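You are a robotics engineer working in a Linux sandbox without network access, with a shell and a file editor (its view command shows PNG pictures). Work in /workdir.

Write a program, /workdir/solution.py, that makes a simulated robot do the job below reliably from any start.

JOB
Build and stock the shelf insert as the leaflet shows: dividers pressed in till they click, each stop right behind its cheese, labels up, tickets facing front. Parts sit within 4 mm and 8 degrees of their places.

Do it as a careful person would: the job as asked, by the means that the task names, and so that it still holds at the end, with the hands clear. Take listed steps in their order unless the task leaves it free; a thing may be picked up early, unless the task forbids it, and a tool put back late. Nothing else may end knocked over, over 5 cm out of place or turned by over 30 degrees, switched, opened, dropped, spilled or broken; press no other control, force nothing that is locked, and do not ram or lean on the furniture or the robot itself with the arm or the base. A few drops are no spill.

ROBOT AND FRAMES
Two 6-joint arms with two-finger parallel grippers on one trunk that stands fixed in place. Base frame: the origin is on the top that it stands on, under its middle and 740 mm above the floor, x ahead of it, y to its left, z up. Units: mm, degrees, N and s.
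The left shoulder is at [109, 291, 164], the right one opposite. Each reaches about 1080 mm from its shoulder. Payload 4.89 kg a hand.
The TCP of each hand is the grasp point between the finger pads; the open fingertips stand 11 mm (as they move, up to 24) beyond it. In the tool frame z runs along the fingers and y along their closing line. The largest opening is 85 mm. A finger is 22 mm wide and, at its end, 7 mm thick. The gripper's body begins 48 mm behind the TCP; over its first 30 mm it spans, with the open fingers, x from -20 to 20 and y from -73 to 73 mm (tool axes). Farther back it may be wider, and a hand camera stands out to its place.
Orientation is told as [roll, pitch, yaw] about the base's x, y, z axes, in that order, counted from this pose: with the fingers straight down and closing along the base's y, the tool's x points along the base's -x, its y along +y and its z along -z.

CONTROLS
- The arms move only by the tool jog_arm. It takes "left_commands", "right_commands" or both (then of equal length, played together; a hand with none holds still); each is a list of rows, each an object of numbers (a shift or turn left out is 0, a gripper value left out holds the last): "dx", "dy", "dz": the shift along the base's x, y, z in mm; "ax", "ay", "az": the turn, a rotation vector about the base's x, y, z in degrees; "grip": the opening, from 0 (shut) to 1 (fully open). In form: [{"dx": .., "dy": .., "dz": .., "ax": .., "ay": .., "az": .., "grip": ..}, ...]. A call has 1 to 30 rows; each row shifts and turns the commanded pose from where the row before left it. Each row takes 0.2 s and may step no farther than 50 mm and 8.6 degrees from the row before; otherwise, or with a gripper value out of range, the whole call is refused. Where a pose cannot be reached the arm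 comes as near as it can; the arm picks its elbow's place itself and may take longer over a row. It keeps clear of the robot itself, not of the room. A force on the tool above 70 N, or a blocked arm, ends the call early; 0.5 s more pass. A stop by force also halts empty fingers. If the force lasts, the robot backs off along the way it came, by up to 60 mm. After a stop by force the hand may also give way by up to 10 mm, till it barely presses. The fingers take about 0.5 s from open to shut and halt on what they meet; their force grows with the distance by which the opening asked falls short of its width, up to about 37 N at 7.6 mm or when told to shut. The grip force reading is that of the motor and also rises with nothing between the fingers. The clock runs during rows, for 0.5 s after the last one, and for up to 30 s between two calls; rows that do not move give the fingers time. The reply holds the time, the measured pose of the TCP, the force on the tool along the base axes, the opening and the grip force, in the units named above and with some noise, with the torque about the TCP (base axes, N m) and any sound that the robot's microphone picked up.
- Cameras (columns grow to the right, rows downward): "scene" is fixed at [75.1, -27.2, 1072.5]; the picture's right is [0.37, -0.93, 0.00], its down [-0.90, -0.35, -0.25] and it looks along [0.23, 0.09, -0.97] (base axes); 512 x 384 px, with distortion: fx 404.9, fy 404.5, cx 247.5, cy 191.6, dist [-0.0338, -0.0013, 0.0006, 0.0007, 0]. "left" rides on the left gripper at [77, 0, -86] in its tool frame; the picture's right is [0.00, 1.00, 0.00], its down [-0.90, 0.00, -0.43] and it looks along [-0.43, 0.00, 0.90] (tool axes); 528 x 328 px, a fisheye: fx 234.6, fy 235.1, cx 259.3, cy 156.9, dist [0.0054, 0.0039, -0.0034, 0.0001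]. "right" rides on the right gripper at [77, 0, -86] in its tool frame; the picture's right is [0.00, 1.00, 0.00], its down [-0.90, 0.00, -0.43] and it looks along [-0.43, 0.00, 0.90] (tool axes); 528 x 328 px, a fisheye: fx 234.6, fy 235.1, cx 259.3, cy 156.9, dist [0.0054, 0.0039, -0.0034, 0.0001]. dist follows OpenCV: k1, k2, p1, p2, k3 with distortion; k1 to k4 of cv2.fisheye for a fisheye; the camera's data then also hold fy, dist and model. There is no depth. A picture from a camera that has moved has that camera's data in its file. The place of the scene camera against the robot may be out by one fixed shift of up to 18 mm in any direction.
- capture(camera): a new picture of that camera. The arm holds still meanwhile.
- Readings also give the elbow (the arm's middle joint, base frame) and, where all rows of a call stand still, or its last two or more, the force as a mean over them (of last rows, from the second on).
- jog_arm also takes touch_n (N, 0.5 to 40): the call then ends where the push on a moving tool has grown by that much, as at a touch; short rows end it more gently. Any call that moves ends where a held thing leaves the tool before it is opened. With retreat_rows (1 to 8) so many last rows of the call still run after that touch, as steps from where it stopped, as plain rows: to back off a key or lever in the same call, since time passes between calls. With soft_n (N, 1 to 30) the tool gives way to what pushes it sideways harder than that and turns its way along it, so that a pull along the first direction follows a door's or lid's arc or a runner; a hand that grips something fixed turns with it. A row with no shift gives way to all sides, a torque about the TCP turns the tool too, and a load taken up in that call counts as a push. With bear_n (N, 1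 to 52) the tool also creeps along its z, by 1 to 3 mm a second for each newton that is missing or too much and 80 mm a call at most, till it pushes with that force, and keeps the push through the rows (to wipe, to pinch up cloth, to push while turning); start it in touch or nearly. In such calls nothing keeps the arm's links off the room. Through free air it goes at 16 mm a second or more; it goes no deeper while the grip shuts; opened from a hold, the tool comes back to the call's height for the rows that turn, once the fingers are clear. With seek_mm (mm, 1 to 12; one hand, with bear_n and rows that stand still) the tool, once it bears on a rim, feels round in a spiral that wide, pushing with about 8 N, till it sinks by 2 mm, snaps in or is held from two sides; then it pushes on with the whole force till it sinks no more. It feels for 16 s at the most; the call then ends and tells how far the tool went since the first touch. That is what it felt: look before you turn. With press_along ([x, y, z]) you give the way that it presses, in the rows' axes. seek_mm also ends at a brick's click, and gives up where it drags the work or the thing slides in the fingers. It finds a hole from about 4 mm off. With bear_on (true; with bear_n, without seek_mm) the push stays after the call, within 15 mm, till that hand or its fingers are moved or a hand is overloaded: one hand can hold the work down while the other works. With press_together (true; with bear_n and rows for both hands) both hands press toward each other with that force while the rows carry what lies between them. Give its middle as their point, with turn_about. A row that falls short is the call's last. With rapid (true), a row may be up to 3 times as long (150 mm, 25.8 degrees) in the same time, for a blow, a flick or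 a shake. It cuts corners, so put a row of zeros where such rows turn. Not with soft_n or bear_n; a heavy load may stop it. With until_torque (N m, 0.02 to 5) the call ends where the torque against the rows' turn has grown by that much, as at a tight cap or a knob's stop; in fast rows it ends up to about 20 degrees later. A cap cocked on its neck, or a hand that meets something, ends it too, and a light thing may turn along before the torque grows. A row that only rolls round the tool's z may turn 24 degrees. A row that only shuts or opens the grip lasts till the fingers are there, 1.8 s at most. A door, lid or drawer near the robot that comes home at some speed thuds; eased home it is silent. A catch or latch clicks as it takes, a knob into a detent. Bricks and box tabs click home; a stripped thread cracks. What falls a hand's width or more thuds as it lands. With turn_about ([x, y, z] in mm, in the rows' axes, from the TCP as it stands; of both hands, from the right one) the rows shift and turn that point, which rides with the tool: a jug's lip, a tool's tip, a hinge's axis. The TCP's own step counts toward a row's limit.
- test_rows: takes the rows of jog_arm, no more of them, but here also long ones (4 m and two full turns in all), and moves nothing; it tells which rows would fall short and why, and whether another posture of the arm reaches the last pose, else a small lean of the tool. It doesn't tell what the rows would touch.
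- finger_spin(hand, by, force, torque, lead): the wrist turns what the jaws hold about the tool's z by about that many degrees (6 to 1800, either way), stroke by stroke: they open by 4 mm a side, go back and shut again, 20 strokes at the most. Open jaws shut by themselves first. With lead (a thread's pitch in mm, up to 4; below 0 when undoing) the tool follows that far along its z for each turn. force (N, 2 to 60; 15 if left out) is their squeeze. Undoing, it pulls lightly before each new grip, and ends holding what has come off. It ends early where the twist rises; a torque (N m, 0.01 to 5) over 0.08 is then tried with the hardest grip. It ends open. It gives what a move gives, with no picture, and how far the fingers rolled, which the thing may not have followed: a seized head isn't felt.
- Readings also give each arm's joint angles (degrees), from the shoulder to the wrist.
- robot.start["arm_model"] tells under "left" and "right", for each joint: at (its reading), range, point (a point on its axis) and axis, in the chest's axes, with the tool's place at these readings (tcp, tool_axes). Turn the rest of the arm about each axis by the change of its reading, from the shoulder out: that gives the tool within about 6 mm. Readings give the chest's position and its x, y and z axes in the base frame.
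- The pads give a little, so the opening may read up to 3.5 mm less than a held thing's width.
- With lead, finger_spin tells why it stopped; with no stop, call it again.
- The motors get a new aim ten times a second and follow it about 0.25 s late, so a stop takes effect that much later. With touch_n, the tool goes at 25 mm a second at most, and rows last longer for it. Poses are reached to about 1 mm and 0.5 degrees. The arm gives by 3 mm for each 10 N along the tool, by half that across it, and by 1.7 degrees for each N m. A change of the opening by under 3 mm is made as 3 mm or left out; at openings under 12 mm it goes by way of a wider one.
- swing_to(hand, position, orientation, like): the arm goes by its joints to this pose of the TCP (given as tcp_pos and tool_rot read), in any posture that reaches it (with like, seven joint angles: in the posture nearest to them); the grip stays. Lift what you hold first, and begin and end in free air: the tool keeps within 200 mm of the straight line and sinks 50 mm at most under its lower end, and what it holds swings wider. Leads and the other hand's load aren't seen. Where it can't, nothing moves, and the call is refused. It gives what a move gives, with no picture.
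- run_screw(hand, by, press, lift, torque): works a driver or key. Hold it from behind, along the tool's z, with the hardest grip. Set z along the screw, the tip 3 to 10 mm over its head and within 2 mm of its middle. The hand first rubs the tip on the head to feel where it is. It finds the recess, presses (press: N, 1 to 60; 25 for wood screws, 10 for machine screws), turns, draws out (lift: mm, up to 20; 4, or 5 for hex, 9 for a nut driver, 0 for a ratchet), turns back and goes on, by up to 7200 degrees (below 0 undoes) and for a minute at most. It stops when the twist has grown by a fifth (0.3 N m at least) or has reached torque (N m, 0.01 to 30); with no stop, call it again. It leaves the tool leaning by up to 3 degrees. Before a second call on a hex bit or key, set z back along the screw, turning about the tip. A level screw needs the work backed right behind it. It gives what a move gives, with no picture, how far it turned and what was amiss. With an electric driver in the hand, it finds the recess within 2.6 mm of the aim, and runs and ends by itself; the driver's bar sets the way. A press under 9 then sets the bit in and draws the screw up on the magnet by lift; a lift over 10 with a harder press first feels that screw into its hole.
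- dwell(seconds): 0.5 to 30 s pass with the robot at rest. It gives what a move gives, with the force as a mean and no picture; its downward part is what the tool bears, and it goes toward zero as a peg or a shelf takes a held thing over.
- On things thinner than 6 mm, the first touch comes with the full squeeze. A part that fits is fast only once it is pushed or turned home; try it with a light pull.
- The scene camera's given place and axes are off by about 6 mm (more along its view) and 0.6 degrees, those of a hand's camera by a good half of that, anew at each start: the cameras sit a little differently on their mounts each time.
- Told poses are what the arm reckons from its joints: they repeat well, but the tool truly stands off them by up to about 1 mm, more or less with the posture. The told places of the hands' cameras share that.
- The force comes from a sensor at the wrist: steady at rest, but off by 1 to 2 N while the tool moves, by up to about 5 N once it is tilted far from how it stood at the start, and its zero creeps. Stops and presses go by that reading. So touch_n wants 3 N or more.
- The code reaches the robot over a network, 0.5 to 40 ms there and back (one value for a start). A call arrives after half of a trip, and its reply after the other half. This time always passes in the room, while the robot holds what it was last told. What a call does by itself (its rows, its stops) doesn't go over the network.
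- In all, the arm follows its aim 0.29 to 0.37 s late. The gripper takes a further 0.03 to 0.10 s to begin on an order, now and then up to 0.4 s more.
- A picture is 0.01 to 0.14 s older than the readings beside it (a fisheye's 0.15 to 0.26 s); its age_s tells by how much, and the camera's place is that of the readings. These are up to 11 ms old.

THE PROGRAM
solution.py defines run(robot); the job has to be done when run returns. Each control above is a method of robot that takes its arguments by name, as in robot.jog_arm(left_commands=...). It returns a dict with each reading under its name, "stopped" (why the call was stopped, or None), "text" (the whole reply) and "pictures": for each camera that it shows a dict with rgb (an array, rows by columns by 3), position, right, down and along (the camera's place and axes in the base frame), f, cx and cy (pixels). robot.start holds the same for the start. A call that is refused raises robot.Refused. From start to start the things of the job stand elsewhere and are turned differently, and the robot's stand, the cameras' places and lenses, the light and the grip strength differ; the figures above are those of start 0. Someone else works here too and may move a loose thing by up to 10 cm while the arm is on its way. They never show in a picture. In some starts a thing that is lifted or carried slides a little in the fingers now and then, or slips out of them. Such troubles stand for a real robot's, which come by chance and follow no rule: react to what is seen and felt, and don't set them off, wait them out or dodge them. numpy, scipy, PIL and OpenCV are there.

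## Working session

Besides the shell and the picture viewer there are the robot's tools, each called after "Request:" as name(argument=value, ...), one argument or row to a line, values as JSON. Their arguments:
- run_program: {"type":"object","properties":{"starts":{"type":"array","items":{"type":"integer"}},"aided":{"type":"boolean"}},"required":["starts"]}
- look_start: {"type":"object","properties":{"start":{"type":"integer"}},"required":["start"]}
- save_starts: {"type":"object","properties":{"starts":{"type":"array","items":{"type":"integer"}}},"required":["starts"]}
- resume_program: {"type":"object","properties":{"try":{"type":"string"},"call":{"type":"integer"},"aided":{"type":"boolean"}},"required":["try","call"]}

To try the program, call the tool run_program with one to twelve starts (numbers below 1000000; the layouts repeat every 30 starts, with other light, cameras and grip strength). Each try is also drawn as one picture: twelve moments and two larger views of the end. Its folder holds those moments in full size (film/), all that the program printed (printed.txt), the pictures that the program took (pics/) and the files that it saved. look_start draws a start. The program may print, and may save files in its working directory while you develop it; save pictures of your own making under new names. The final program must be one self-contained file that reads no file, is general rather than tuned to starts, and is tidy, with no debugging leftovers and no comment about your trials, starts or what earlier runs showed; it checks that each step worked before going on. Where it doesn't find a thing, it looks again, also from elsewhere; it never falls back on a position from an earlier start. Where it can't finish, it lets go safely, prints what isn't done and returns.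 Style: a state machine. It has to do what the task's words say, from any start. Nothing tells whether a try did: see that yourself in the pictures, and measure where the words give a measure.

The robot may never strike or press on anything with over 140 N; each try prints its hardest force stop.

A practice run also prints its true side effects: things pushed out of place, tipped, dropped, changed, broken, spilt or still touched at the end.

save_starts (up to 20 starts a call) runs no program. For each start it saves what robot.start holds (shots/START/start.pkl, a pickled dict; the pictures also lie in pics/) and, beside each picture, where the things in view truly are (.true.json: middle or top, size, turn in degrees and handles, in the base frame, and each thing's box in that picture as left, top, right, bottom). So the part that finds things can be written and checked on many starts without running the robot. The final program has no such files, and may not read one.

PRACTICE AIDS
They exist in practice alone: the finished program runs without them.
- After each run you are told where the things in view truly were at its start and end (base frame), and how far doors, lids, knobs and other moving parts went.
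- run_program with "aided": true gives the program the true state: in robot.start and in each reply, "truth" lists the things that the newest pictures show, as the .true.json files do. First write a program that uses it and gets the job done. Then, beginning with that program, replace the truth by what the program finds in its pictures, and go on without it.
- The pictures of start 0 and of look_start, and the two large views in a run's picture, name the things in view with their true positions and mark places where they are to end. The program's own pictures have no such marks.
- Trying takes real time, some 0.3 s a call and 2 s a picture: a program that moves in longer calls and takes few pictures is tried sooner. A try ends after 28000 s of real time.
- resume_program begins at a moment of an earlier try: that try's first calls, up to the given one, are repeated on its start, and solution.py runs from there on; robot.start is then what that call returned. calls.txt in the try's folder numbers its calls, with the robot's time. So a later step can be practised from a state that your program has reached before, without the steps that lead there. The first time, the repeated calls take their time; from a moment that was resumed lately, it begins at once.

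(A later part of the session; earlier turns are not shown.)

```bash
cd /workdir && cat dev/parts.py dev/arm.py dev/debug.py dev/build.py
```

```text
# --------------------------------------------------------------- the parts

MAX_OPENING, WIDEST_GRASP = 85.0, 75.0

# `hand` is the hand's pose in the part's frame, and `rest` the part's direction that is to point up if it is put
# aside. `steps` counts how often the part must be taken anew before it can go in.
Grasp = namedtuple("Grasp", "hand width opening steps cost rest")


class Part(Thing):
    """A thing to go into the deck: x runs along it, and y is the way that the fingers close on it."""
    play = 4.3

    def __init__(self, name, boxes, size):
        super().__init__(name, boxes, HALF_TURN)
        self.size = vec(*size)
        self.middle = self.size * UP / 2
        self.target = self.home = None
        self.prints, self.sightings, self.unread = [], [], False

    @property
    def confirmed(self):
        """Whether the last two searches found it in the same place."""
        return len(self.sightings) > 1 and np.linalg.norm(self.sightings[-1] - self.sightings[-2]) < 3

    def about_middle(self, axes):
        return Pose(self.middle - axes @ self.middle, axes)

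    def lookalikes(self):
        """The turns that leave the part's outline about the same."""
        return [self.about_middle(axes) for axes in (EYE, turn(180), turn(0, 180), turn(0, 0, 180))]

    def marks(self, match, views, scene):
        """How well the pictures show the part to lie this way round."""
        return match.share * tint(moved(self.boxes, match.pose), views, scene)

    def is_at(self, place, target):
        """Judged by its top, which shows best: both ends at their height, and the middle in its place."""
        error, (length, _, height) = ~target @ place, self.size
        ends = np.array([error.at(x, 0, height) for x in (-length / 2, length / 2)]) - height * UP
        return (np.abs(ends[:, 2]).max() < 5.5 and np.linalg.norm(ends.mean(0)[:2]) < self.play
                and abs(error.yaw) < 7 and error.tilt < 15)

    def pinch(self, up, across, depth, offset, spare, steps, cost, rest=UP):
        """The grasp with the fingertips `depth` below the part's highest point along `up`."""
        side, width = np.cross(across, up), np.abs(across) @ self.size
        tip = self.middle + up * (np.abs(up) @ self.size / 2 - depth) + side * offset
        hand = Pose(tip + up * finger_reach(width), np.c_[side, across, up])
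        return Grasp(hand, width, min(width + spare, MAX_OPENING), steps, cost, rest)

    def depth(self, grasp):
        """How far the fingertips reach below the top."""
        return self.size[2] + finger_reach(grasp.width) - grasp.hand.origin[2]

    def squared(self, held):
        """The part's pose in a hand once the fingers have lined it up between them."""
        across = max(AXES @ held.axes.T, key=lambda axis: axis[1])
        axes = swing(across, EYE[1]) @ held.axes
        return Pose(held.at(*self.middle) * vec(1, 0, 1) - axes @ self.middle, axes)


class Plate(Part):
    play = 6.5

    def __init__(self, name, size, boxes=None):
        super().__init__(name, boxes or [box(0, 0, size[0], size[1], 0, size[2], name)], size)

    def grasps(self, steps):
        """By its faces at the top edge; else by faces or edges so that the other hand can take it, or else anyhow."""
        for across, up in itertools.product(AXES, AXES):
            by_faces, on_top = across[1] != 0, up[2] == 1
            if across @ up or not (by_faces or up[1]) or np.abs(across) @ self.size > WIDEST_GRASP:
                continue
            extent, breadth = np.abs(up) @ self.size, np.abs(np.cross(across, up)) @ self.size
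            depths = (min(25, extent - 22), 12) if by_faces else (extent + 7, extent + 1.5)
            offsets = [x for x in (0, -13, 13, -30, 30, -45, 45) if abs(x) < breadth / 2 - 7]
            for (worse, depth), offset in itertools.product(enumerate(depths), offsets):
                grasp = self.pinch(up, across, depth, offset, 17 if by_faces else 12, steps,
                                   1.5 * worse + abs(offset) / 10, unit(up + across) if by_faces else up)
                if by_faces and on_top and abs(offset) < 15:
                    if steps == 0:
                        yield grasp
                elif steps == 2 or (steps == 1 and any(self.second_grasps(grasp.hand, grasp.opening))):
                    yield grasp

    def second_grasps(self, hand, opening):
        """The grasps at the top edge that a second hand can take while this one holds the plate."""
        if abs(hand.axes[2, 2]) < 0.5:
            first = moved(hand_boxes(opening), hand)
            yield from (g for g in sorted(self.grasps(0), key=lambda g: g.cost)
                        if gap(first, moved(hand_boxes(g.opening), g.hand)) > 4)


class Divider(Plate):
    def __init__(self):
        super().__init__("divider", (130, 4.7, 46))

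    def sighted(self, place, view):
        """The pose moved lengthwise, so that the foot's near end lies where the picture turns dark."""
        way = place.axes[:, 0] * np.sign((view.eye - place.origin) @ place.axes[:, 0])
        shifts = np.arange(-12, 12, 0.2)
        line = view.project(place.origin + (self.size[0] / 2 + shifts[:, None]) * way)
        brightness = np.exp(view.sample(line[None])[0, :, 0]) / view.inside(line)
        steps = np.nan_to_num(brightness[:-6] - brightness[6:], posinf=0, neginf=0)
        return place.shifted(way * shifts[3 + steps.argmax()]) if steps.max() > 0.2 else place

    def rounding(self, place, corner, views, scene):
        """How much of a corner is cut off: 0 for an unseen one, less for a sharp one."""
        inward = unit(np.sign(self.middle - corner))
        line = corner + np.r_[-4, np.arange(0.4, 3, 0.5), 8][:, None] * inward
        cuts, weights = [0.0], [0.3]
        for view in views:
            faces = [place.origin + (line + vec(0, y, 0)) @ place.axes.T for y in (-1.8, 1.8)]
            if view.sees(np.vstack(faces)[[1, -2]], scene).all():
                colours = view.sample(view.project(np.array(faces)))
                outside, contrast = colours[:, 0].mean(0), colours[:, -1].mean(0) - colours[:, 0].mean(0)
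                cover = np.clip((colours[:, 1:-1] - outside) @ contrast / (contrast @ contrast + 1e-6), 0, 1)
                cuts.append(0.7 - cover.min(0).mean())
                weights.append(min(1.0, contrast @ contrast / 0.2))
        return np.average(cuts, weights=weights)

    def marks(self, match, views, scene):
        """The top corners are rounded, the one at the back the most."""
        x, _, z = self.size * vec(0.5, 0, 1)
        corners = ((vec(x, 0, z), 1.3), (vec(-x, 0, z), 0.7), (vec(x, 0, 0), -1), (vec(-x, 0, 0), -1))
        return sum(weight * self.rounding(match.pose, corner, views, scene) for corner, weight in corners)


class Stop(Plate):
    def __init__(self):
        super().__init__("stop", (50, 6.4, 68), [box(0, 0, 50, 6.4, 12, 68, "stop"), box(0, 0, 30, 6.4, 0, 12, "stop")])


class Ticket(Plate):
    """Its front, which looks along -y, has the name at the top, the price below that and a blank foot."""

    def __init__(self, cheese):
        super().__init__(cheese + " ticket", (50, 3.3, 42))

    def marks(self, match, views, scene):
        """Above 0 where the print shows the right way up; 0 where the front is out of sight."""
        x, z = (a.ravel() for a in np.meshgrid(np.arange(-17, 18.0), np.arange(3, 40.0)))
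        weight = 1.0 * (((z > 14) & (z < 26)) | (z > 32)) - 2.0 * (z < 10)
        points = match.pose.origin + np.c_[x, np.full_like(x, -self.size[1] / 2), z] @ match.pose.axes.T
        scores = []
        for view in views:
            seen = view.sees(points, scene)
            if seen.mean() > 0.4 and unit(view.eye - points.mean(0)) @ match.pose.axes[:, 1] < -0.3:
                brightness = view.colours(points[seen])[:, 0]
                scores.append(np.mean(weight[seen] * (np.percentile(brightness, 70) - brightness)) - 0.025)
        return float(np.mean(scores)) if scores else 0.0


class Cheese(Part):
    def __init__(self, name):
        size = length, width, height = CHEESE_LENGTH[name], 53.0, 60.0
        inset = 2 * CHEESE_ROUNDING[name]
        super().__init__(name, [box(0, 0, length - inset, width - inset, 0, height - 1, name),
                                decal(0, 0, 0.76 * length - 2.6, 32.3, height, name + " label")], size)
        sticker = [decal(0, 26.5, 0.46 * length, 37, 0, "sticker"), decal(0, 48.5, 0.46 * length, 7, 0, "sticker band")]
        self.prints = moved(sticker, pose(0.1 * length, (inset - width) / 2, roll=90))

    def lookalikes(self):
        return [self.about_middle(axes) for axes in Rotation.create_group("O").as_matrix()]

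    def marks(self, match, views, scene):
        """How far the label and the price sticker on one side explain the colours within each face."""
        boxes = moved(self.boxes + self.prints, match.pose)
        points, areas = face_points(boxes[:1], 4.0)
        gain = 0.0
        for view, normal in itertools.product(views, AXES @ match.pose.axes.T):
            face = points[unit(areas) @ normal > 0.9]
            face = face + 0.12 * (face.mean(0) - face)
            slant, seen = unit(view.eye - face.mean(0)) @ normal, face[view.sees(face, scene)]
            if slant > 0.15 and len(seen) > 30:
                shown, due = ((colours - colours.mean(0)) * vec(1, 3, 3) for colours in
                              (view.colours(seen), shades(view.eye, unit(seen - view.eye), boxes)))
                gain += slant ** 0.5 * np.sum(due * (shown - 0.3 * due)) / len(face)
        return gain / len(views) + 0.5 * match.share

    def quarter_turns(self, up):
        """How often the cheese must be turned over from lying with this direction up."""
        if up[2] == 1:
            return 0
        return 1 if up[0] or (up[1] and self.size[0] < WIDEST_GRASP) else 2

    def grasps(self, steps):
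        """From above across its width; else at a slant, to put it aside with its label nearer to the top."""
        for across in AXES[np.abs(AXES) @ self.size < WIDEST_GRASP]:
            if steps == 0 and across[1]:
                for cost, (depth, spare) in enumerate(((19, 18), (10, 18), (10, 6), (5.5, 5))):
                    yield self.pinch(UP, across, depth, 0, spare, 0, 2 * cost)
            for angle in range(0, 360, 15):
                up = spin(across * angle) @ np.roll(across, 1)
                rest = min(AXES[AXES @ up > 0.7], key=self.quarter_turns)
                if steps == 1 + self.quarter_turns(rest):
                    extent = np.abs(up) @ self.size / 2
                    for cost, (short, spare) in enumerate(((0, 16), (11, 16), (20, 8))):
                        yield self.pinch(up, across, extent - short, 0, spare, steps, 2 * cost, rest)


# ------------------------------------------------------------------ moving

ROW_SHIFT, ROW_TURN, ROWS_PER_CALL, AIM_GRAIN = 45.0, 8.0, 30, 0.45
WRIST_OFFSET, WRIST_RANGE = 133.0, 166.0
STILL = {"dz": 0.0}
SWEPT = outline([*hand_boxes(MAX_OPENING), box(0, 0, 130, 55, -75, 0, None)], 20.0)


class Arm:
    """One arm. Its poses have z up the fingers and y along their closing line."""

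    def __init__(self, robot, side):
        self.robot, self.side, self.sign = robot, side, 1 if side == "left" else -1
        self.base = vec(*robot.start["arm_model"][side]["point"][0][:2], 0)
        self.camera, self.reply = Camera(), robot.start
        self.aim, self.clicks, self.obstacles = self.pose, 0, [MAST]

    def reading(self, name):
        return self.reply[f"{self.side}_{name}"]

    @property
    def pose(self):
        return Pose(vec(*self.reading("tcp_pos")), turn(*self.reading("tool_rot")[::-1]))

    @property
    def opening(self):
        return float(self.reading("width"))

    def heading(self, angle, radius):
        """The hand's yaw with the wrist in mid range."""
        return angle + self.sign * np.degrees(np.arcsin(min(1.0, WRIST_OFFSET / radius)))

    def polar(self, hand):
        """A pose as angle, radius and height about the arm's base, wrist angle and lean."""
        offset = hand.origin - self.base
        angle, radius = wrap(bearing(offset) - self.sign * 20) + self.sign * 20, np.hypot(*offset[:2])
        wrist = wrap(hand.yaw - self.heading(angle, radius))
        return vec(angle, radius, offset[2], wrist, *rotvec(turn(-hand.yaw) @ hand.axes))

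    def unpolar(self, angle, radius, z, wrist=0.0, *lean):
        return Pose(self.base + turn(angle) @ vec(radius, 0, z),
                    turn(self.heading(angle, radius) + wrist) @ spin(lean or np.zeros(3)))

    def viewpoints(self, point, height, yaws=(-110, 0, 110), back=30.0):
        """Hand poses from which the camera sees a point from several sides."""
        above = Pose(vec(*point[:2], height), EYE)
        heading = self.heading(*self.polar(above)[:2])
        return [above @ pose(yaw=heading + yaw) @ pose(-back) for yaw in yaws]

    def arc(self, goal, pull, step=0.9):
        """Poses along a way round the arm's base, bowed inwards by `pull`, that never winds the wrist past its ends."""
        a, b = self.polar(self.aim), self.polar(goal)
        length = np.linalg.norm([np.radians(b[0] - a[0]) * max(a[1], b[1]), *(b - a)[1:3]]) + 2 * pull
        angle = np.linalg.norm([b[0] + b[3] - a[0] - a[3], *(b - a)[4:]])
        shares = np.linspace(0, 1, int(max(length / ROW_SHIFT, angle / ROW_TURN) / step) + 2)[1:]
        path = a + np.outer(shares, b - a)
        path[:, 1] -= pull * np.sin(np.pi * shares)
        return [self.unpolar(*point) for point in path]

    def way(self, goal, step=0.9):
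        """The least bowed arc on which the hand and any load keep off the obstacles."""
        def merit(pull):
            points = np.vstack([hand.origin + SWEPT @ hand.axes.T for hand in self.arc(goal, pull)])
            return min(distance(points, self.obstacles).min(), 30) - pull / 20

        return self.arc(goal, max((0, 50, 100, 150, 220), key=merit), step)

    def rows(self, poses, longest=ROW_SHIFT, widest=ROW_TURN):
        rows = []
        for start, goal in zip([self.aim, *poses], poses):
            twist = np.r_[goal.origin - start.origin, rotvec(goal.axes @ start.axes.T)]
            count = int(max(np.linalg.norm(twist[:3]) / longest, np.linalg.norm(twist[3:]) / widest)) + 1
            rows += [dict(zip(("dx", "dy", "dz", "ax", "ay", "az"), (twist / count).tolist())) for _ in range(count)]
        return rows

    def within(self, hand):
        """A rough test of reach that needs no question to the robot."""
        wrist = hand.at(0, 0, 250) - self.base
        return 180 < np.hypot(*wrist[:2]) < 900 and abs(self.polar(hand)[3]) < WRIST_RANGE

    def can_travel(self, goal, *further):
        if not self.within(goal):
            return False
        rows = self.rows(self.way(goal, step=3.0) + list(further), 4000.0, 170.0)
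        return "fall short" not in self.robot.test_rows(**{f"{self.side}_commands": rows})["text"]

    def jog(self, rows, **options):
        self.reply = self.robot.jog_arm(**{f"{self.side}_commands": rows}, **options)
        self.clicks += "snap" in self.reply["text"]
        return self.reply["stopped"]

    def move(self, *poses, opening=None, step=ROW_SHIFT, **options):
        """Goes straight from pose to pose; tells whether the hand got there."""
        rows = self.rows(poses, step) + [STILL] * 2
        if opening is not None:
            rows[0]["grip"] = float(np.clip(opening / MAX_OPENING, 0, 1))
        stopped = any(self.jog(rows[i:i + ROWS_PER_CALL], **options) for i in range(0, len(rows), ROWS_PER_CALL))
        miss = self.pose.origin - poses[-1].origin
        arrived = not stopped and np.linalg.norm(miss) < 4
        self.aim = poses[-1].shifted(miss - np.clip(miss, -AIM_GRAIN, AIM_GRAIN)) if arrived else self.pose
        return arrived

    def travel(self, goal, opening=None):
        return self.move(*self.way(goal), opening=opening)

    def unpark(self):
        return self.travel(self.unpolar(-self.sign * 10, 420, 350))

    def park(self):
        """Swings up and round to the side, out of the other arm's way."""
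        angle, radius, _, wrist = self.polar(self.aim)[:4]
        for goal in ((angle, min(radius, 480), 330, wrist), (self.sign * 10, 420, 350), (self.sign * 140, 520, 330)):
            self.travel(self.unpolar(*goal), MAX_OPENING)

    def press(self, force):
        self.jog([STILL] * 4, bear_n=force)
        self.aim = self.pose

    def grip(self, opening):
        self.jog([{"grip": float(np.clip(opening / MAX_OPENING, 0, 1))}, STILL, STILL])

    def look(self):
        picture = self.robot.capture(camera=self.side)["pictures"][self.side]
        return View(picture, self.camera, moved(gripper_boxes(self.opening), self.pose))


# ---- development only
import pickle as _pk, time as _tm, re as _re
np.set_printoptions(precision=2, suppress=True, linewidth=200)
_LOG = open('log.txt', 'w'); _VIEWS = []; _CASES = []; _OPT = {}; _D = dict(count=None, job=None, rng=None, done=Counter())
def log(*a): print(*a, file=_LOG, flush=True)
def P(p): return 'None' if p is None else '[%.1f %.1f %.1f|%.1f %.1f %.1f]' % (*p.origin, *Rotation.from_matrix(p.axes).as_euler('ZYX', degrees=True))
_jog = Arm.jog
def _jog2(self, rows, **o):
    job = _D['job']
    if _D['count'] is not None and job.part.carrier is self and not o and len(rows) <= 30:
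        for i, row in enumerate(rows[:-2]):
            _D['count'] -= np.linalg.norm([row.get(k, 0) for k in ('dx', 'dy', 'dz')])
            if _D['count'] < 0:
                w = job.grasp.width; rows = [dict(r) for r in rows[:i + 3]] + [dict(STILL), dict(STILL), dict(STILL)]
                if _D['rng'].random() < _OPT.get('tumble', 0) and self.aim.origin[2] > 90:
                    t = _D['rng'].normal(size=3); t = t / np.linalg.norm(t) * 7.5
                    rows = rows[:i + 1] + [dict(zip(('ax', 'ay', 'az'), t.tolist()), dz=4.0) for _ in range(5)] + [dict(STILL) for _ in range(3)] + [dict(zip(('ax', 'ay', 'az'), (-t).tolist()), dz=4.0) for _ in range(5)] + [dict(STILL)] * 2
                    i += 5
                rows = rows[:30]; rows[i]['grip'] = min(1, (w + 25) / 85); rows[-2] = dict(rows[-2], grip=max(0, w - 8) / 85)
                _D['count'] = None; log('FORCED DROP', job.part.name)
                _jog(self, rows); _jog(self, [STILL] * 3); return 'dropped'
    r = _jog(self, rows, **o); t = self.reply['text']
    extra = [l for l in t.split('\n') if not l.startswith(('left_', 'right_', 't:', 'chest', 'left joints', 'right joints', 'truth')) and l.strip()]
    log('   jog', self.side[0], len(rows), o or '', P(self.pose), 'w', self.opening, self.reading('grasp_force'), 'F', self.reading('wrist_force'), 't', self.reply['t'], ' / '.join(extra)[:330])
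    if 'left the tool' in t: log('REAL SLIP', job.part.name)
    return r
Arm.jog = _jog2
_look = Arm.look
def _look2(self):
    v = _look(self); log('   look', len(_VIEWS), self.side[0]); v.index = len(_VIEWS)
    p = dict(v.picture); p['rgb'] = cv2.imencode('.png', np.ascontiguousarray(p['rgb']))[1] if _OPT.get('png') else cv2.imencode('.jpg', np.ascontiguousarray(p['rgb']), [1, 98, cv2.IMWRITE_JPEG_SAMPLING_FACTOR, cv2.IMWRITE_JPEG_SAMPLING_FACTOR_444])[1]
    _VIEWS.append(dict(pic=p, hand=self.side, pose=tuple(self.pose), opening=self.opening, cam=self.camera)); return v
Arm.look = _look2
def _flat(scene): return [(tuple(b.pose), b.half, b.colour) for b in scene]
_locate = locate
def locate(part, views, scene, area, hints):
    m, b = _locate(part, views, scene, area, hints)
    _CASES.append(dict(kind='close', name=part.name, views=[v.index for v in views], scene=_flat(scene), area=area, hints=[tuple(h) for h in hints], pose=tuple(m.pose), share=m.share, borne=b)); log('case', len(_CASES) - 1, [v.index for v in views])
    return m, b
_tg = tumbled_guesses
def tumbled_guesses(part, evidence, area, **k):
    g = _tg(part, evidence, area, **k)
    if area[1][0] - area[0][0] > 130:
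        _CASES.append(dict(kind='wide', name=part.name, views=[e.view.index for e in evidence], scene=_flat(_D['job'].scene() + _D['job'].bases), area=area, pose=tuple(g[0])))
    return g
_take = Job.take
def _take2(self, arm, grasp):
    ok = _take(self, arm, grasp); log('take', ok, arm.opening)
    p = _OPT.get('drop', {}).get(type(self.part).__name__[0], 0)
    _D['count'] = None
    if ok and grasp.steps == 0 and not _D['done'][self.part]:
        _D['done'][self.part] += 1
        if _D['rng'].random() < p:
            _D['count'] = _D['rng'].uniform(10, 110 + np.linalg.norm(self.part.pose.origin - (self.deck.pose @ self.part.target).origin))
    return ok
Job.take = _take2
def _wrap(name):
    f = getattr(Job, name)
    def g(self):
        if _D['job'] is None: _D['job'] = self; _D['rng'] = np.random.default_rng([int(self.robot.start['pictures']['scene']['rgb'].sum()), _OPT.get('seed', 0)])
        if name in ('on_insert', 'on_set_down', 'on_locate'): _D['count'] = None
        log('##', name[3:], self.part.name if self.part else '', 'cpu %.0f' % _tm.process_time())
        if not _OPT.get('drop'): return f(self)
        try: return f(self)
        except Stuck as e:
            if self.part not in self.parts or self.part.carrier is self.arm: raise
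            log('GIVEN UP', e); print('GIVEN UP', e); self.parts.remove(self.part); self.rise(200); return State.CHOOSE
    setattr(Job, name, g)
for _n in [n for n in dir(Job) if n.startswith('on_')]: _wrap(_n)
_run = run
def run(robot):
    try: _run(robot)
    finally:
        for v in _VIEWS: c = v.pop('cam'); v['mount'] = c.mount; v['wood'] = c.wood
        _pk.dump(_VIEWS, open('views.pkl', 'wb')); _pk.dump(_CASES, open('cases.pkl', 'wb'))
import sys,re
# build.py [debug] [drop=P] : dev build with logs (and forced test drops), or the clean final file
args=sys.argv[1:]
s=''.join(open('/workdir/dev/'+f+'.py').read() for f in ('vision','parts','arm','job'))
if 'debug' in args:
    s+=open('/workdir/dev/debug.py').read()
    for a in args:
        if '=' in a: s+='\n_OPT[%r]=%s'%tuple(a.split('=',1))
else:
    s=re.sub(r'(?m)^ *log\(.*\n','',s)
open('/workdir/solution.py','w').write(s+('' if s.endswith('\n') else '\n'))
```

```bash
cd /workdir && cat dev/vision.py | sed -n 1,330p
```

```text
import contextlib
import enum
import itertools
from collections import Counter, namedtuple

import cv2
import numpy as np
from scipy.spatial.transform import Rotation

# ---------------------------------------------------------------- geometry

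EYE = np.eye(3)
UP = EYE[2]
AXES = np.vstack([EYE, -EYE])


def vec(*values):
    return np.array(values, float)


def unit(v):
    return v / (np.linalg.norm(v, axis=-1, keepdims=True) + 1e-12)


def turn(yaw, pitch=0.0, roll=0.0):
    """A turn about the vertical, then about the turned y axis, then about the turned x axis."""
    return Rotation.from_euler("ZYX", [yaw, pitch, roll], degrees=True).as_matrix()


def spin(rotvec):
    return Rotation.from_rotvec(rotvec, degrees=True).as_matrix()


def rotvec(axes):
    return Rotation.from_matrix(axes).as_rotvec(degrees=True)


def swing(a, b):
    """The shortest turn that takes one direction to another."""
    normal = np.cross(a, b)
    return spin(unit(normal) * np.degrees(np.arctan2(np.linalg.norm(normal), a @ b)))


def wrap(angle, period=360.0):
    return (angle + period / 2) % period - period / 2


def bearing(v):
    return np.degrees(np.arctan2(v[1], v[0]))


class Pose(namedtuple("Pose", "origin axes")):
    """A frame: its origin, and its axes as columns."""

    def __matmul__(self, other):
        return Pose(self.origin + self.axes @ other.origin, self.axes @ other.axes)

    def __invert__(self):
        return Pose(-self.origin @ self.axes, self.axes.T)

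    def at(self, x, y, z):
        return self.origin + self.axes @ vec(x, y, z)

    def shifted(self, shift):
        return Pose(self.origin + shift, self.axes)

    @property
    def yaw(self):
        return wrap(bearing(self.axes[:, 1]) - 90)

    @property
    def tilt(self):
        return np.degrees(np.arccos(np.clip(self.axes[2, 2], -1, 1)))


def pose(x=0.0, y=0.0, z=0.0, yaw=0.0, pitch=0.0, roll=0.0):
    return Pose(vec(x, y, z), turn(yaw, pitch, roll))


# ------------------------------------------------------------------ models

# Brightness, redness and yellowness of a face that looks up, as steps from the table's wood.
COLOURS = {
    "wood": (0.0, 0.0, 0.0), "deck": (-0.75, -0.3, -0.34), "slot": (-1.6, -0.29, -0.35),
    "lip": (0.08, 0.0, 0.56), "rack": (-0.19, -0.32, -0.34), "paper": (0.3, -0.24, -0.27),
    "divider": (0.34, -0.28, -0.31), "stop": (-0.25, -0.9, -0.66), "ink": (-1.0, -0.25, -0.28),
    "sticker": (0.3, -0.24, -0.3), "sticker band": (-0.1, 0.4, -0.35),
    "colby": (0.09, 0.25, 0.43), "colby label": (-0.5, 0.62, -0.08), "colby ticket": (0.04, 0.28, 0.1),
    "havarti": (0.4, -0.17, -0.1), "havarti label": (-0.2, -0.76, -0.62), "havarti ticket": (0.12, -0.57, -0.5),
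    "pesto": (0.06, -0.42, 0.23), "pesto label": (-0.4, -0.7, 0.0), "pesto ticket": (0.0, -0.72, 0.02),
}
SHADE = vec(-0.48, 0.06, 0.05)
GLARE = vec(0.6, -0.27, -0.3)
COLOUR_SPREAD = vec(0.28, 0.13, 0.16)

DECK_TOP, SLOT_FLOOR = 18.0, 7.0
LANE_YS, DIVIDER_YS = (-64.0, 0.0, 64.0), (-96.0, -32.0, 32.0, 96.0)
LIP_BACK, DIVIDER_X, TICKET_X, STOP_XS = -50.6, 11.0, -74.0, (4.0, 29.0, 54.0)
CHEESE_LENGTH = {"pesto": 46.0, "havarti": 96.0, "colby": 71.0}
CHEESE_ROUNDING = {"pesto": 1.2, "havarti": 0.6, "colby": 1.5}
DIVIDER_SEATS = [pose(0, y, 6) for y in (-57, -19, 19, 57)]
STOP_SEATS = [pose(26, y, 6, -90) for y in (-68, 0, 68)]
TICKET_SEATS = [pose(-26, y, 6, -90) for y in (-68, 0, 68)]
SHEET, PLAN_Y, PLAN_PITCH = pose(-96, 0, 0, 0, -63), -126.0, 37.0
HALF_TURN, FULL_TURN = np.arange(0, 180, 7.5), np.arange(0, 360, 7.5)
TABLE_TOP = (vec(-50, -700), vec(770, 480))

# A box without a colour only hides what lies behind it.
Box = namedtuple("Box", "pose half colour")


def box(x, y, size_x, size_y, foot, top, colour):
    return Box(pose(x, y, (foot + top) / 2), vec(size_x, size_y, top - foot) / 2, colour)


def decal(x, y, size_x, size_y, z, colour):
    return box(x, y, size_x, size_y, z, z + 0.02, colour)


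def moved(boxes, by):
    return [b._replace(pose=by @ b.pose) for b in boxes]


TABLE = box(*np.mean(TABLE_TOP, 0), *np.ptp(TABLE_TOP, axis=0), -20, 0, "wood")
MAST = box(0, 0, 110, 110, 0, 1000, None)


def outline(boxes, spacing=10.0):
    return edge_points(boxes, spacing)[0]


def distance(points, boxes):
    """The least distance from each point to the boxes."""
    return np.min([np.linalg.norm(np.maximum(np.abs((points - b.pose.origin) @ b.pose.axes) - b.half, 0), axis=1)
                   for b in boxes], 0)


def gap(some, others):
    return min(distance(outline(some, 4.0), others).min(), distance(outline(others, 4.0), some).min())


class Thing:
    """A rigid set of boxes, its origin under its middle. It stands free or rides on a rack, the deck or a hand."""

    def __init__(self, name, boxes, yaws=FULL_TURN):
        self.name, self.boxes, self.yaws = name, boxes, yaws
        self.carrier = self.local = None

    @property
    def pose(self):
        """Where it is; None while that is not known."""
        if self.carrier is None:
            return self.local
        return None if self.carrier.pose is None else self.carrier.pose @ self.local

    def put(self, local, carrier=None):
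        self.local, self.carrier = local, carrier

    def placed(self):
        return [] if self.pose is None else moved(self.boxes, self.pose)


def deck_boxes():
    boxes = [box(0, 0, 176, 216, 0, DECK_TOP, "deck")]
    for y in DIVIDER_YS:
        boxes.append(decal(DIVIDER_X, y, 131.7, 5.4, DECK_TOP, "slot"))
    for y in LANE_YS:
        boxes.append(box(LIP_BACK - 2, y, 4, 51.5, DECK_TOP, DECK_TOP + 8, "lip"))
        boxes.append(decal(TICKET_X, y, 4.4, 51.7, DECK_TOP, "slot"))
        boxes += [decal(x, y, 7.4, 31.7, DECK_TOP, "slot") for x in STOP_XS]
    return boxes


def divider_rack_boxes():
    return [box(0, 0, 150, 150, 0, 16, "rack"), *(decal(*s.origin[:2], 131.7, 5.4, 16, "slot") for s in DIVIDER_SEATS)]


def tag_rack_boxes():
    return [box(0, 0, 85, 212, 0, 18, "rack"), *(decal(*s.origin[:2], 7.0, 31.7, 18, "slot") for s in STOP_SEATS),
            *(decal(*s.origin[:2], 4.0, 51.7, 18, "slot") for s in TICKET_SEATS)]


def leaflet_boxes():
    """The leaning sheet, with the dark plan view in its lower right corner."""
    return moved([box(148, 0, 297, 420, -3, 0, "paper"), decal(70, PLAN_Y, 106, 126, 0, "ink")], SHEET)


def finger_reach(opening):
    """How far the fingertips stand beyond the TCP."""
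    return np.interp(opening, [0, 20, 40, 54, 70, 85], [24, 23.7, 22, 20, 16.3, 11])


def gripper_boxes(opening):
    """The hand about its TCP: x points away from the camera, z from the fingers to the wrist."""
    tip, side = -finger_reach(opening), opening / 2
    boxes = [box(0, 0, 44, 150, 50, 140, None)]
    for sign in (-1, 1):
        boxes.append(box(0, sign * (side + 7), 24, 15, tip - 1, tip + 42, None))
        boxes.append(box(0, sign * (side + 22), 34, 44, tip + 36, 50, None))
    return boxes


def hand_boxes(opening):
    """The room that the fingers, the hand, its camera and the wrist take up."""
    tip, side = -finger_reach(opening), opening / 2
    boxes = [box(0, 0, 40, 146, 48, 78, None), box(-72, 0, 56, 50, 70, 125, None),
             box(0, 0, 90, 100, 78, 180, None), box(0, 0, 130, 130, 180, 320, None)]
    for sign in (-1, 1):
        boxes.append(box(0, sign * (side + 3.5), 22, 7, tip, tip + 6, None))
        boxes.append(box(0, sign * (side + 6.5), 22, 13, tip + 6, tip + 42, None))
        boxes.append(box(0, sign * (side + 16), 36, 30, tip + 42, 48, None))
    return boxes


def cast(eye, rays, boxes):
    """For each ray: the distance to the first box, its index (-1: none) and the face's upness."""
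    depth, index, up = np.full(len(rays), np.inf), np.full(len(rays), -1), np.ones(len(rays))
    for i, b in enumerate(boxes):
        start, way = (eye - b.pose.origin) @ b.pose.axes, rays @ b.pose.axes + 1e-12
        middle, span = -start / way, b.half / np.abs(way)
        enter = middle - span
        near = enter.max(1)
        hit = (near <= (middle + span).min(1)) & (near > 0) & (near < depth)
        depth[hit], index[hit], up[hit] = near[hit], i, np.abs(b.pose.axes[2])[enter[hit].argmax(1)]
    return depth, index, up


def shades(eye, rays, boxes):
    """The colour that each ray should meet; not a number where it is unknown."""
    _, index, up = cast(eye, rays, boxes)
    palette = np.array([COLOURS.get(b.colour, (np.nan,) * 3) for b in boxes] + [COLOURS["wood"]])
    return palette[index] + SHADE * (1 - up[:, None]) ** 2


def edge_points(boxes, spacing):
    """Points along the edges of the boxes, and the edges' directions."""
    points, ways = [], []
    for b in boxes:
        for axis in range(3):
            count = int(2 * b.half[axis] / spacing + 0.5)
            others = [k for k in range(3) if k != axis]
            signs = [(-1, 1) if b.half[k] > 0.1 else (1,) for k in others]
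            for corner in itertools.product(*signs):
                local = np.zeros((count, 3))
                local[:, others] = b.half[others] * corner
                local[:, axis] = np.linspace(-1, 1, count + 2)[1:-1] * b.half[axis]
                points.append(b.pose.origin + local @ b.pose.axes.T)
                ways.append(np.tile(b.pose.axes[:, axis], (count, 1)))
    return np.vstack(points), np.vstack(ways)


# ------------------------------------------------------------------ seeing

class Camera:
    """What is learnt about a hand's camera: its offset from the told pose, and the colour it gives wood."""

    def __init__(self):
        self.mount, self.wood = np.zeros(6), np.zeros(3)

    def balance(self, views):
        table = np.stack(np.meshgrid(np.arange(120, 520, 10.0), np.arange(-500, 400, 10.0), 0), -1).reshape(-1, 3)
        self.wood = self.wood + np.median(np.vstack([v.colours(table[v.sees(table)]) for v in views]), 0)


class View:
    """A hand camera's picture as brightness, redness and yellowness, which a colour cast only shifts."""

    def __init__(self, picture, camera, gripper):
        self.picture, self.camera, self.gripper = picture, camera, gripper
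        self.told_axes = np.array([picture["right"], picture["down"], picture["along"]], float).T
        rgb = cv2.GaussianBlur(np.asarray(picture["rgb"], np.float32), (0, 0), 0.6)
        r, g, b = np.moveaxis(np.log(rgb + 12), -1, 0)
        self.image = np.stack([0.3 * r + 0.5 * g + 0.2 * b, 1.6 * (r - g), 1.2 * (g - b)], -1)

    @property
    def eye(self):
        return self.picture["position"] + self.told_axes @ self.camera.mount[:3]

    @property
    def axes(self):
        return self.told_axes @ spin(self.camera.mount[3:])

    def project(self, points):
        p, k = self.picture, self.picture["dist"]
        q = (points - self.eye) @ self.axes
        radius = np.hypot(q[..., 0], q[..., 1]) + 1e-9
        angle = np.minimum(np.arctan2(radius, q[..., 2]), 1.6)
        bent = angle * np.polyval([k[3], k[2], k[1], k[0], 1], angle ** 2) / radius
        return np.stack([p["cx"] + p["f"] * bent * q[..., 0], p["cy"] + p["fy"] * bent * q[..., 1]], -1)

    def rays(self, pixels):
        p, k = self.picture, self.picture["dist"]
        flat = (pixels - vec(p["cx"], p["cy"])) / vec(p["f"], p["fy"])
        angles = np.linspace(0, 1.4, 100)
        bent = angles * np.polyval([k[3], k[2], k[1], k[0], 1], angles ** 2)
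        angle = np.interp(np.linalg.norm(flat, axis=1), bent, angles)[:, None]
        return np.c_[unit(flat) * np.sin(angle), np.cos(angle)] @ self.axes.T

    def inside(self, pixels, margin=3):
        rows, columns = self.image.shape[:2]
        u, v = pixels[..., 0], pixels[..., 1]
        return ((np.hypot(u - self.picture["cx"], v - self.picture["cy"]) < 1.06 * self.picture["f"] - margin)
                & (u > margin) & (u < columns - 1 - margin) & (v > margin) & (v < rows - 1 - margin))

    def sample(self, pixels):
        pixels = pixels.astype(np.float32)
        return cv2.remap(self.image, pixels[..., 0], pixels[..., 1], cv2.INTER_CUBIC,
                         borderMode=cv2.BORDER_REPLICATE) - self.camera.wood

    def colours(self, points):
        u, v = np.rint(self.project(points)).astype(int).T
        return self.image[v, u] - self.camera.wood

    def sees(self, points, boxes=()):
        """Which of the points lie in the picture, behind neither the gripper nor the boxes."""
        seen = self.inside(self.project(points))
        rays = points[seen] - self.eye
        seen[seen] = cast(self.eye, unit(rays), [*boxes, *self.gripper])[0] > np.linalg.norm(rays, axis=1) - 1.0
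        return seen


def likeness(colours, wanted, glare=0.55):
    """How like a colour is to the wanted one, which glare may have washed out in part."""
    error, wash = (colours - wanted) / COLOUR_SPREAD, (GLARE - wanted) / COLOUR_SPREAD
    part = np.clip(np.sum(error * wash, -1) / np.sum(wash ** 2, -1), 0, glare)
    return (1 - 0.5 * part) * np.exp(-0.5 * np.sum((error - part[..., None] * wash) ** 2, -1))


def woodiness(colours):
    return np.exp(-0.5 * np.sum((colours / vec(0.6, 0.09, 0.11)) ** 2, -1))
```

```bash
cd /workdir && cat dev/vision.py | sed -n 330,600p; cat dev/lg.py dev/chk.py; ls runs | tail -12; ls runs/019_start32
```

```text
    return np.exp(-0.5 * np.sum((colours / vec(0.6, 0.09, 0.11)) ** 2, -1))


Edges = namedtuple("Edges", "points normals contrast")


def expected_edges(view, boxes, scene, spacing):
    """The edge points of `boxes` that the view should show, with the colour step across each."""
    points, ways = edge_points(boxes, spacing)
    seen = view.sees(points, [*boxes, *scene])
    points, ways = points[seen], ways[seen]
    rays = points - view.eye
    across = unit(np.cross(rays, ways)) * np.linalg.norm(rays, axis=1)[:, None] / view.picture["f"]
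    before, after = (shades(view.eye, unit(rays + sign * across), [*boxes, *scene, *view.gripper]) for sign in (-1, 1))
    contrast = np.nan_to_num(after - before)
    pixels = view.project(points)
    normals = unit((view.project(points + ways) - pixels)[:, ::-1] * vec(-1, 1))
    normals *= np.sign(np.sum((view.project(points + across) - pixels) * normals, 1))[:, None]
    end_on = np.linalg.norm(np.cross(unit(rays), ways), axis=1) < 0.15
    keep = (np.linalg.norm(contrast, axis=1) > 0.2) & ~end_on
    return Edges(points[keep], normals[keep], contrast[keep])


def find_edges(view, edges, reach):
    """How far, in pixels along its normal, each edge lies from its expected place; and its weight."""
    steps = np.arange(-reach - 1, reach + 1.01, 0.5)
    lines = view.project(edges.points)[:, None] + steps[:, None] * edges.normals[:, None]
    size = np.linalg.norm(edges.contrast, axis=1)
    profile = np.einsum("nsc,nc->ns", view.sample(lines), unit(edges.contrast))
    slope = (profile[:, 2:] - profile[:, :-2]) * view.inside(lines[:, 1:-1], 1)
    before, here, after = slope[:, :-2], slope[:, 1:-1], slope[:, 2:]
    steps = steps[2:-2]
    strength = np.where((here > before) & (here >= after), here, 0) / np.minimum(size, 0.8)[:, None]
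    best = (np.minimum(strength, 0.4) * np.exp(-0.5 * (steps / reach) ** 2)).argmax(1)
    n = np.arange(len(best))
    bend = np.minimum(before[n, best] - 2 * here[n, best] + after[n, best], -1e-9)
    offset = steps[best] + 0.25 * np.clip((before[n, best] - after[n, best]) / bend, -1, 1)
    return offset, np.clip((strength[n, best] - 0.05) / 0.1, 0, 1)


def small_move(points, frame, way):
    """How points move for 1 mm along (ways 0 to 2) or 1 degree about (3 to 5) one of a frame's axes."""
    if way < 3:
        return np.broadcast_to(frame.axes[:, way], points.shape)
    return np.cross(np.radians(frame.axes[:, way - 3]), points - frame.origin)


ON_TABLE, ANY_WAY = (0, 1, 5), (0, 1, 2, 3, 4, 5)
Match = namedtuple("Match", "pose share count")


def fit(boxes, guess, views, scene=(), free=ON_TABLE, reaches=(6, 4, 3, 2, 2), spacing=3.0, calibrate=False):
    """Moves boxes in their `free` ways (and the camera's mount) till their edges lie on those of the pictures."""
    agreed = np.zeros(1)
    for reach in reaches:
        slopes, offsets, weights, slacks = [], [], [], []
        for view in views:
            edges = expected_edges(view, moved(boxes, guess), scene, spacing)
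            if len(edges.points) == 0:
                continue
            moves = [small_move(edges.points, guess, way) for way in free]
            if calibrate:
                moves += [-small_move(edges.points, Pose(view.eye, view.axes), way) for way in range(6)]
            shifts = view.project(edges.points + 0.1 * np.array(moves)) - view.project(edges.points)
            slopes.append(np.sum(shifts * edges.normals, 2).T / 0.1)
            offset, weight = find_edges(view, edges, reach)
            offsets.append(offset)
            weights.append(weight)
            slacks.append(0.6 + 0.5 * view.picture["f"] / np.linalg.norm(edges.points - view.eye, axis=1))
        if not slopes:
            return Match(guess, 0.0, 0)
        slope, offset, weight, slack = map(np.concatenate, (slopes, offsets, weights, slacks))
        step = np.zeros(slope.shape[1])
        for scale in reach * vec(0.6, 0.45, 0.35, 0.35):
            w = weight / (1 + ((offset - slope @ step) / (scale * slack)) ** 2) ** 2
            step = np.linalg.solve(slope.T @ (slope * w[:, None]) + 0.3 * np.eye(len(step)), slope.T @ (w * offset))
        twist = np.zeros(6)
        twist[list(free)] = step[:len(free)]
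        guess = guess @ Pose(twist[:3], spin(twist[3:]))
        if calibrate:
            views[0].camera.mount += step[len(free):]
        agreed = weight * (np.abs(offset - slope @ step) < slack)
    return Match(guess, float(agreed.mean()), len(agreed))


def tint(boxes, views, scene=()):
    """How well the pictures show the boxes' colours where they should, from 0 to 1."""
    inside = np.random.default_rng(0).uniform(-0.85, 0.85, (60, 3))
    points = np.vstack([b.pose.origin + (inside * b.half) @ b.pose.axes.T for b in boxes])
    scores = [np.zeros(1)]
    for view in views:
        rays = unit(points - view.eye)
        index = cast(view.eye, rays, [*boxes, *scene, *view.gripper])[1]
        seen = (index >= 0) & (index < len(boxes)) & view.inside(view.project(points))
        scores.append(likeness(view.colours(points[seen]), shades(view.eye, rays[seen], boxes)))
    return float(np.nanmean(np.concatenate(scores)))


CELL = 4.0


def guesses(boxes, yaws, views, scene, area, count):
    """The poses on the table at which the boxes' top faces best explain the colours in the views."""
    radius = CELL * (np.linalg.norm(outline(boxes)[:, :2], axis=1).max() // CELL + 4)
    local = np.stack(np.meshgrid(*[np.arange(-radius, radius + 1, CELL)] * 2, indexing="ij"), -1)
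    eyes = np.c_[local.reshape(-1, 2), np.full(local[..., 0].size, 1000.0)]
    depth, index, _ = cast(eyes, np.tile(-UP, (len(eyes), 1)), boxes)
    height = np.round(1000 - np.minimum(depth, 1000)).reshape(local.shape[:2])
    index = index.reshape(local.shape[:2])
    rim = (cv2.dilate(np.uint8(index >= 0), np.ones((7, 7))) > 0) & (index < 0)
    colour = np.array([b.colour or "" for b in boxes] + [""])[index]
    layers = [(rim, "wood", 0.0)]
    for name, level in sorted(set(zip(colour[colour != ""], height[colour != ""] // 40))):
        mask = (colour == name) & (height // 40 == level)
        layers.append((mask, name, height[mask].mean()))

    grid = np.stack(np.meshgrid(*[np.arange(a, b, CELL) for a, b in zip(area[0] - radius, area[1] + radius)],
                                indexing="ij"), -1)
    maps, solid = [], [b for b in scene if np.sort(b.half)[1] > 20 and b.half.min() > 0.1]
    for _, name, z in layers:
        points = np.c_[grid.reshape(-1, 2), np.full(grid[..., 0].size, z)]
        alike, looks = np.zeros((len(views), len(points))), np.full(len(points), 0.3)
        for view, row in zip(views, alike):
            seen = view.sees(points, solid)
            colours = view.colours(points[seen])
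            wood = woodiness(colours)
            row[seen] = wood if name == "wood" else likeness(colours, COLOURS[name]) * (1 - wood)
            looks += seen
        merged = 0.6 + 0.4 * alike.max(0) if name == "wood" else alike.sum(0) / looks
        maps.append(np.float32(merged.reshape(grid.shape[:2])))

    scores = np.zeros((len(yaws), *grid.shape[:2]), np.float32)
    for yaw, score in zip(yaws, scores):
        warp = cv2.getRotationMatrix2D((radius / CELL,) * 2, yaw, 1)
        around, *within = (cv2.filter2D(layer, -1, cv2.warpAffine(np.float32(mask), warp, mask.shape))
                           / mask.sum() ** 0.5 for (mask, _, _), layer in zip(layers, maps))
        score[:] = around * sum(within)
    scores *= np.all((grid >= area[0]) & (grid <= area[1]), -1)
    found = []
    for _ in range(count):
        k, i, j = np.unravel_index(scores.argmax(), scores.shape)
        found.append(pose(*grid[i, j], 0, yaws[k]))
        alike = np.abs(wrap(yaws - yaws[k], yaws[-1] + 7.5 if yaws[0] == 0 else 360)) < 40
        scores[alike[:, None, None] & (np.linalg.norm(grid - grid[i, j], axis=-1) < 0.7 * radius)] = 0
    return found


def search(boxes, yaws, views, scene, area):
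    """The best match for boxes that stand upright anywhere in an area of the table."""
    matches = [fit(boxes, guess, views, scene, reaches=(9, 6, 4, 2), spacing=5.0)
               for guess in guesses(boxes, yaws, views, scene, area, 6)]
    best = max(matches, key=lambda m: m.share * tint(moved(boxes, m.pose), views, scene) * m.count / (m.count + 30))
    return fit(boxes, best.pose, views, scene, reaches=(3, 2, 2))


class Evidence:
    """Where a view shows a lost part's colours (up to 1) and where it shows the known scene (down to -1)."""

    def __init__(self, view, part, scene):
        self.view = view
        colours = view.image[::2, ::2] - view.camera.wood
        shape = colours.shape[:2]
        pixels = 2.0 * np.indices(shape).reshape(2, -1)[::-1].T
        boxes = [TABLE, MAST, *scene, *view.gripper]
        depth, index, up = (a.reshape(shape) for a in cast(view.eye, view.rays(pixels), boxes))
        names = np.array([b.colour or "" for b in boxes] + [""])[index]
        known = np.zeros(shape)
        for name in set(names.flat) - {""}:
            for level in np.unique(np.round(up[names == name])):
                near = cv2.dilate(np.uint8((names == name) & (np.round(up) == level)), np.ones((5, 5))) > 0
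                alike = (woodiness(colours[near]) if name == "wood"
                         else likeness(colours[near], COLOURS[name] + SHADE * (1 - level), 0.2))
                known[near] = np.maximum(known[near], alike)
        wanted = np.max([likeness(colours, COLOURS[b.colour] + SHADE * shade)
                         for b in part.boxes for shade in (0, 0.5, 1)], 0)
        vote = np.sqrt(wanted) * (1 - known) - known * (1 - wanted)
        vote *= ~np.isin(names, ("", "paper", "ink")) & view.inside(pixels, 6).reshape(shape)
        self.votes, self.depth = cv2.GaussianBlur(vote, (0, 0), 0.8), depth

    def at(self, points):
        pixels = np.rint(self.view.project(points) / 2).astype(int)
        u, v = (np.clip(pixels[..., i], 0, self.votes.shape[1 - i] - 1) for i in (0, 1))
        return self.votes[v, u] * (np.linalg.norm(points - self.view.eye, axis=-1) < self.depth[v, u] + 4)


def face_points(boxes, spacing):
    """Points over the faces of the boxes, and each one's share of its face's area, along the normal."""
    points, areas = [], []
    for b, normal in itertools.product([b for b in boxes if b.half.min() > 0.1], AXES):
        counts = np.where(normal, 1, np.ceil(2 * b.half / spacing)).astype(int)
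        cells = np.stack(np.meshgrid(*[(np.arange(n) + 0.5) * 2 / n - 1 for n in counts]), -1).reshape(-1, 3)
        points.append(b.pose.origin + ((cells + normal) * b.half) @ b.pose.axes.T)
        areas.append(np.tile(b.pose.axes @ normal * np.prod(np.where(normal, 1, 2 * b.half / counts)), (len(cells), 1)))
    return np.vstack(points), np.vstack(areas)


def votes_for(part, middles, axes, evidence):
    """For many poses at once: the evidence's votes on points of the part, each weighted by the area seen there."""
    face = np.sort(part.size)[1:].prod()
    points, areas = face_points(part.boxes, face ** 0.5 / 5.5)
    points = middles[:, None] + (points - part.middle) @ axes.transpose(0, 2, 1)
    areas = areas @ axes.transpose(0, 2, 1) / face / len(evidence)
    votes = [e.at(points) * np.maximum(np.sum(areas * unit(e.view.eye - points), -1), 0) for e in evidence]
    return np.hstack([*votes, 0.05 * np.minimum(points[..., 2].min(1, keepdims=True) + 2, 0)])


def tumbled_guesses(part, evidence, area, spots=4, tries=6):
    """Poses, turned in any way, that the evidence bears out best: random searches from the likeliest spots."""
    rng = np.random.default_rng(0)
    heights = np.arange(2, 90, 12.0) + np.min(part.size) / 4
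    grid = np.stack(np.meshgrid(*[np.arange(a, b, 6.0) for a, b in zip(*area)], heights, indexing="ij"), -1)
    votes = cv2.GaussianBlur(sum(e.at(grid) for e in evidence), (0, 0), 1.5)
    seeds = []
    for _ in range(spots):
        seeds += [grid[np.unravel_index(votes.argmax(), votes.shape)]] * tries
        votes[np.linalg.norm((grid - seeds[-1])[..., :2], axis=-1) < 35] = -np.inf
    count, rows = len(seeds), np.arange(len(seeds))
    middles = np.array(seeds)
    axes = np.array([swing(AXES[i], UP) for i in (1, 1, 1, 0, 2, 2)] * spots)
    for shift, lean, yaw in zip(np.geomspace(14, 1.2, 16), np.geomspace(30, 2, 16), np.geomspace(120, 2, 16)):
        size = rng.uniform(0, 1.3, (count, 40, 1)) * (np.arange(40) > 0)[:, None]
        turns = rng.normal(size=(count, 40, 3)) * size * vec(lean, lean, yaw)
        turns[:, ::2, :2] = 0
        new_middles = middles[:, None] + rng.normal(size=(count, 40, 3)) * size * shift
        new_axes = spin(turns.reshape(-1, 3)).reshape(count, 40, 3, 3) @ axes[:, None]
        scores = votes_for(part, new_middles.reshape(-1, 3), new_axes.reshape(-1, 3, 3), evidence)
        scores = scores.sum(1).reshape(count, 40)
        best = scores.argmax(1)
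        middles, axes = new_middles[rows, best], new_axes[rows, best]
    return [Pose(middles[i] - axes[i] @ part.middle, axes[i]) for i in np.argsort(-scores.max(1))]


def rested(part, place, scene):
    """The pose set down on what lies just below it, and levelled if the part then lies flat on that."""
    upmost = max(AXES @ place.axes.T, key=lambda axis: axis[2])
    level = place @ part.about_middle(place.axes.T @ swing(upmost, UP) @ place.axes)
    on_edge = np.abs(upmost @ place.axes) @ part.size > 3 * part.size.min()
    for candidate in (level, place) if upmost[2] > (0.9997 if on_edge else 0.995) else (place,):
        points = outline(moved(part.boxes, candidate), 3.0)
        fall = cast(points + 3 * UP, np.tile(-UP, (len(points), 1)), [TABLE, *scene])[0].min() - 3
        if -1.5 < fall < 4.5:
            return candidate.shifted(-fall * UP)
    return place


def refine(part, guess, views, scene, reaches, prints=()):
    """Fits a part that is free to move in any way."""
    about_middle = Pose(part.middle, EYE)
    boxes = moved([*part.boxes, *prints], ~about_middle)
    match = fit(boxes, guess @ about_middle, views, scene, ANY_WAY, reaches, 2.0)
    return match._replace(pose=match.pose @ ~about_middle)


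def locate(part, views, scene, area, hints):
    """The best match for a part that may lie in any way, and how far the colours there are for it, from -1 to 1."""
    evidence = [Evidence(view, part, scene) for view in views]

    def votes(match):
        return votes_for(part, match.pose.at(*part.middle)[None], match.pose.axes[None], evidence)

    starts = hints + tumbled_guesses(part, evidence, area)[:8]
    best = max((refine(part, start, views, scene, (8, 5, 3, 2)) for start in starts),
               key=lambda match: match.share ** 4 * votes(match).sum())
    ways = [refine(part, best.pose @ way, views, scene, (8, 6, 4, 3, 2, 2), part.prints) for way in part.lookalikes()]
    best = max(ways, key=lambda match: part.marks(match, views, scene))
    return best._replace(pose=rested(part, best.pose, scene)), votes(best).sum() / (np.abs(votes(best)).sum() + 0.03)
import sys,glob,re
# lg.py RUN [part-filter] [max lines] : very compact log
d=sorted(glob.glob('/workdir/runs/'+sys.argv[1]+'*'),key=len)[0]; flt=sys.argv[2] if len(sys.argv)>2 else ''; mx=int(sys.argv[3]) if len(sys.argv)>3 else 900
def pz(s):
    def f(m):
        n=[float(x) for x in re.findall(r'-?\d+\.?\d*',m.group(0))]; o=['%d'%round(x) for x in n]
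        if len(o)==6:
            a=o[3:]
            while a and a[-1]=='0': a.pop()
            return '['+' '.join(o[:3])+('|'+' '.join(a) if a else '')+']'
        return '['+' '.join(o)+']'
    return re.sub(r'\[[-\d .|]*\]',f,s)
groups=[]; cur=None; ats=[]; k=0
for l in open(d+'/log.txt'):
    l=l.rstrip()
    if l.startswith('   '):
        if 'force on the tool' in l and 'as much as' not in l or 'blocked' in l: cur.append('FORCE')
        continue
    if ats and not l.startswith('at '): cur.append('at '+','.join(ats)); ats=[]
    if l.startswith('## '):
        w=re.sub(r' cpu.*','',l[3:]).split(' ',1); st=w[0]; name=w[1].strip() if len(w)>1 else ''
        if st in('choose','clear','survey','read'): cur=[]; groups.append(cur); continue
        if not cur: cur.append('%d %s:'%(k,name)); k+=1
        if st in ('locate','put_aside','hand_over','inspect','nudge'): cur.append('\n   '+st.upper())
        continue
    if l.startswith('at '): ats.append('%.0f'%float(re.findall(r'-?\d+\.?\d*',l)[2])); continue
    if l.startswith('refit'):
        if float(l.split()[-2])<=0.42: cur.append('nofit '+l[6:l.index('[')].strip())
        continue
    if l.startswith(('take True','spot','calibrate','lanes')): continue
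    if l.startswith('case'): cur.append('#'+l.split()[1]); continue
    l=re.sub(r'^(plan|verify|located|guess|FORCED DROP|REAL SLIP) (divider|stop|\w+ ticket|pesto|havarti|colby)',r'\1',l)
    l=re.sub(r'cost .*? width (\S+).*',r'w\1',l).replace('steps ','s').replace('colour ','c').replace('marks ','m').replace('right','R').replace('left','L').replace('located','loc').replace('verify','ver')
    if l.startswith('hold') and float(l.split()[-2])>0.42: l='hold'+l[4:l.index('|')].rsplit(' ',1)[0]+']'
    if l.startswith('pressed'): l=l[:9]+('' if l[8]!='0' else l[9:])
    if l.startswith('pass '): l='pass'
    cur.append(pz(l))
for g in groups:
    s=' '.join(g)
    if g and re.search(flt,s): print(s if len(s)<mx else s[:mx*2//3]+' ..... '+s[-mx//3:])
import sys,re,glob
# chk.py RUNPREFIX : one line per try from the logs
for d in sorted(glob.glob('/workdir/runs/'+sys.argv[1]+'*')):
    L=open(d+'/log.txt').read()
    st=re.findall(r'(?m)^## (\w+)',L)
    print(d.split('/')[-1],'slips',re.findall(r'REAL SLIP (.*)',L),'forced',len(re.findall('FORCED',L)),{k:st.count(k) for k in ('locate','nudge','hand_over','put_aside','tamp','inspect') if st.count(k)},'feels',len(re.findall(r'(?m)^at ',L)),'cpu',re.findall(r'cpu (\d+)',L)[-1],'|',open(d+'/printed.txt').read().strip()[-150:].replace('\n',' / '))
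018_start28
018_start30
018_start46
018_start55
019_start26
019_start31
019_start32
019_start33
019_start34
019_start35
019_start36
019_start37
calls.txt
cases.pkl
film
film.png
log.txt
pics
printed.txt
solution.py
views.pkl
```

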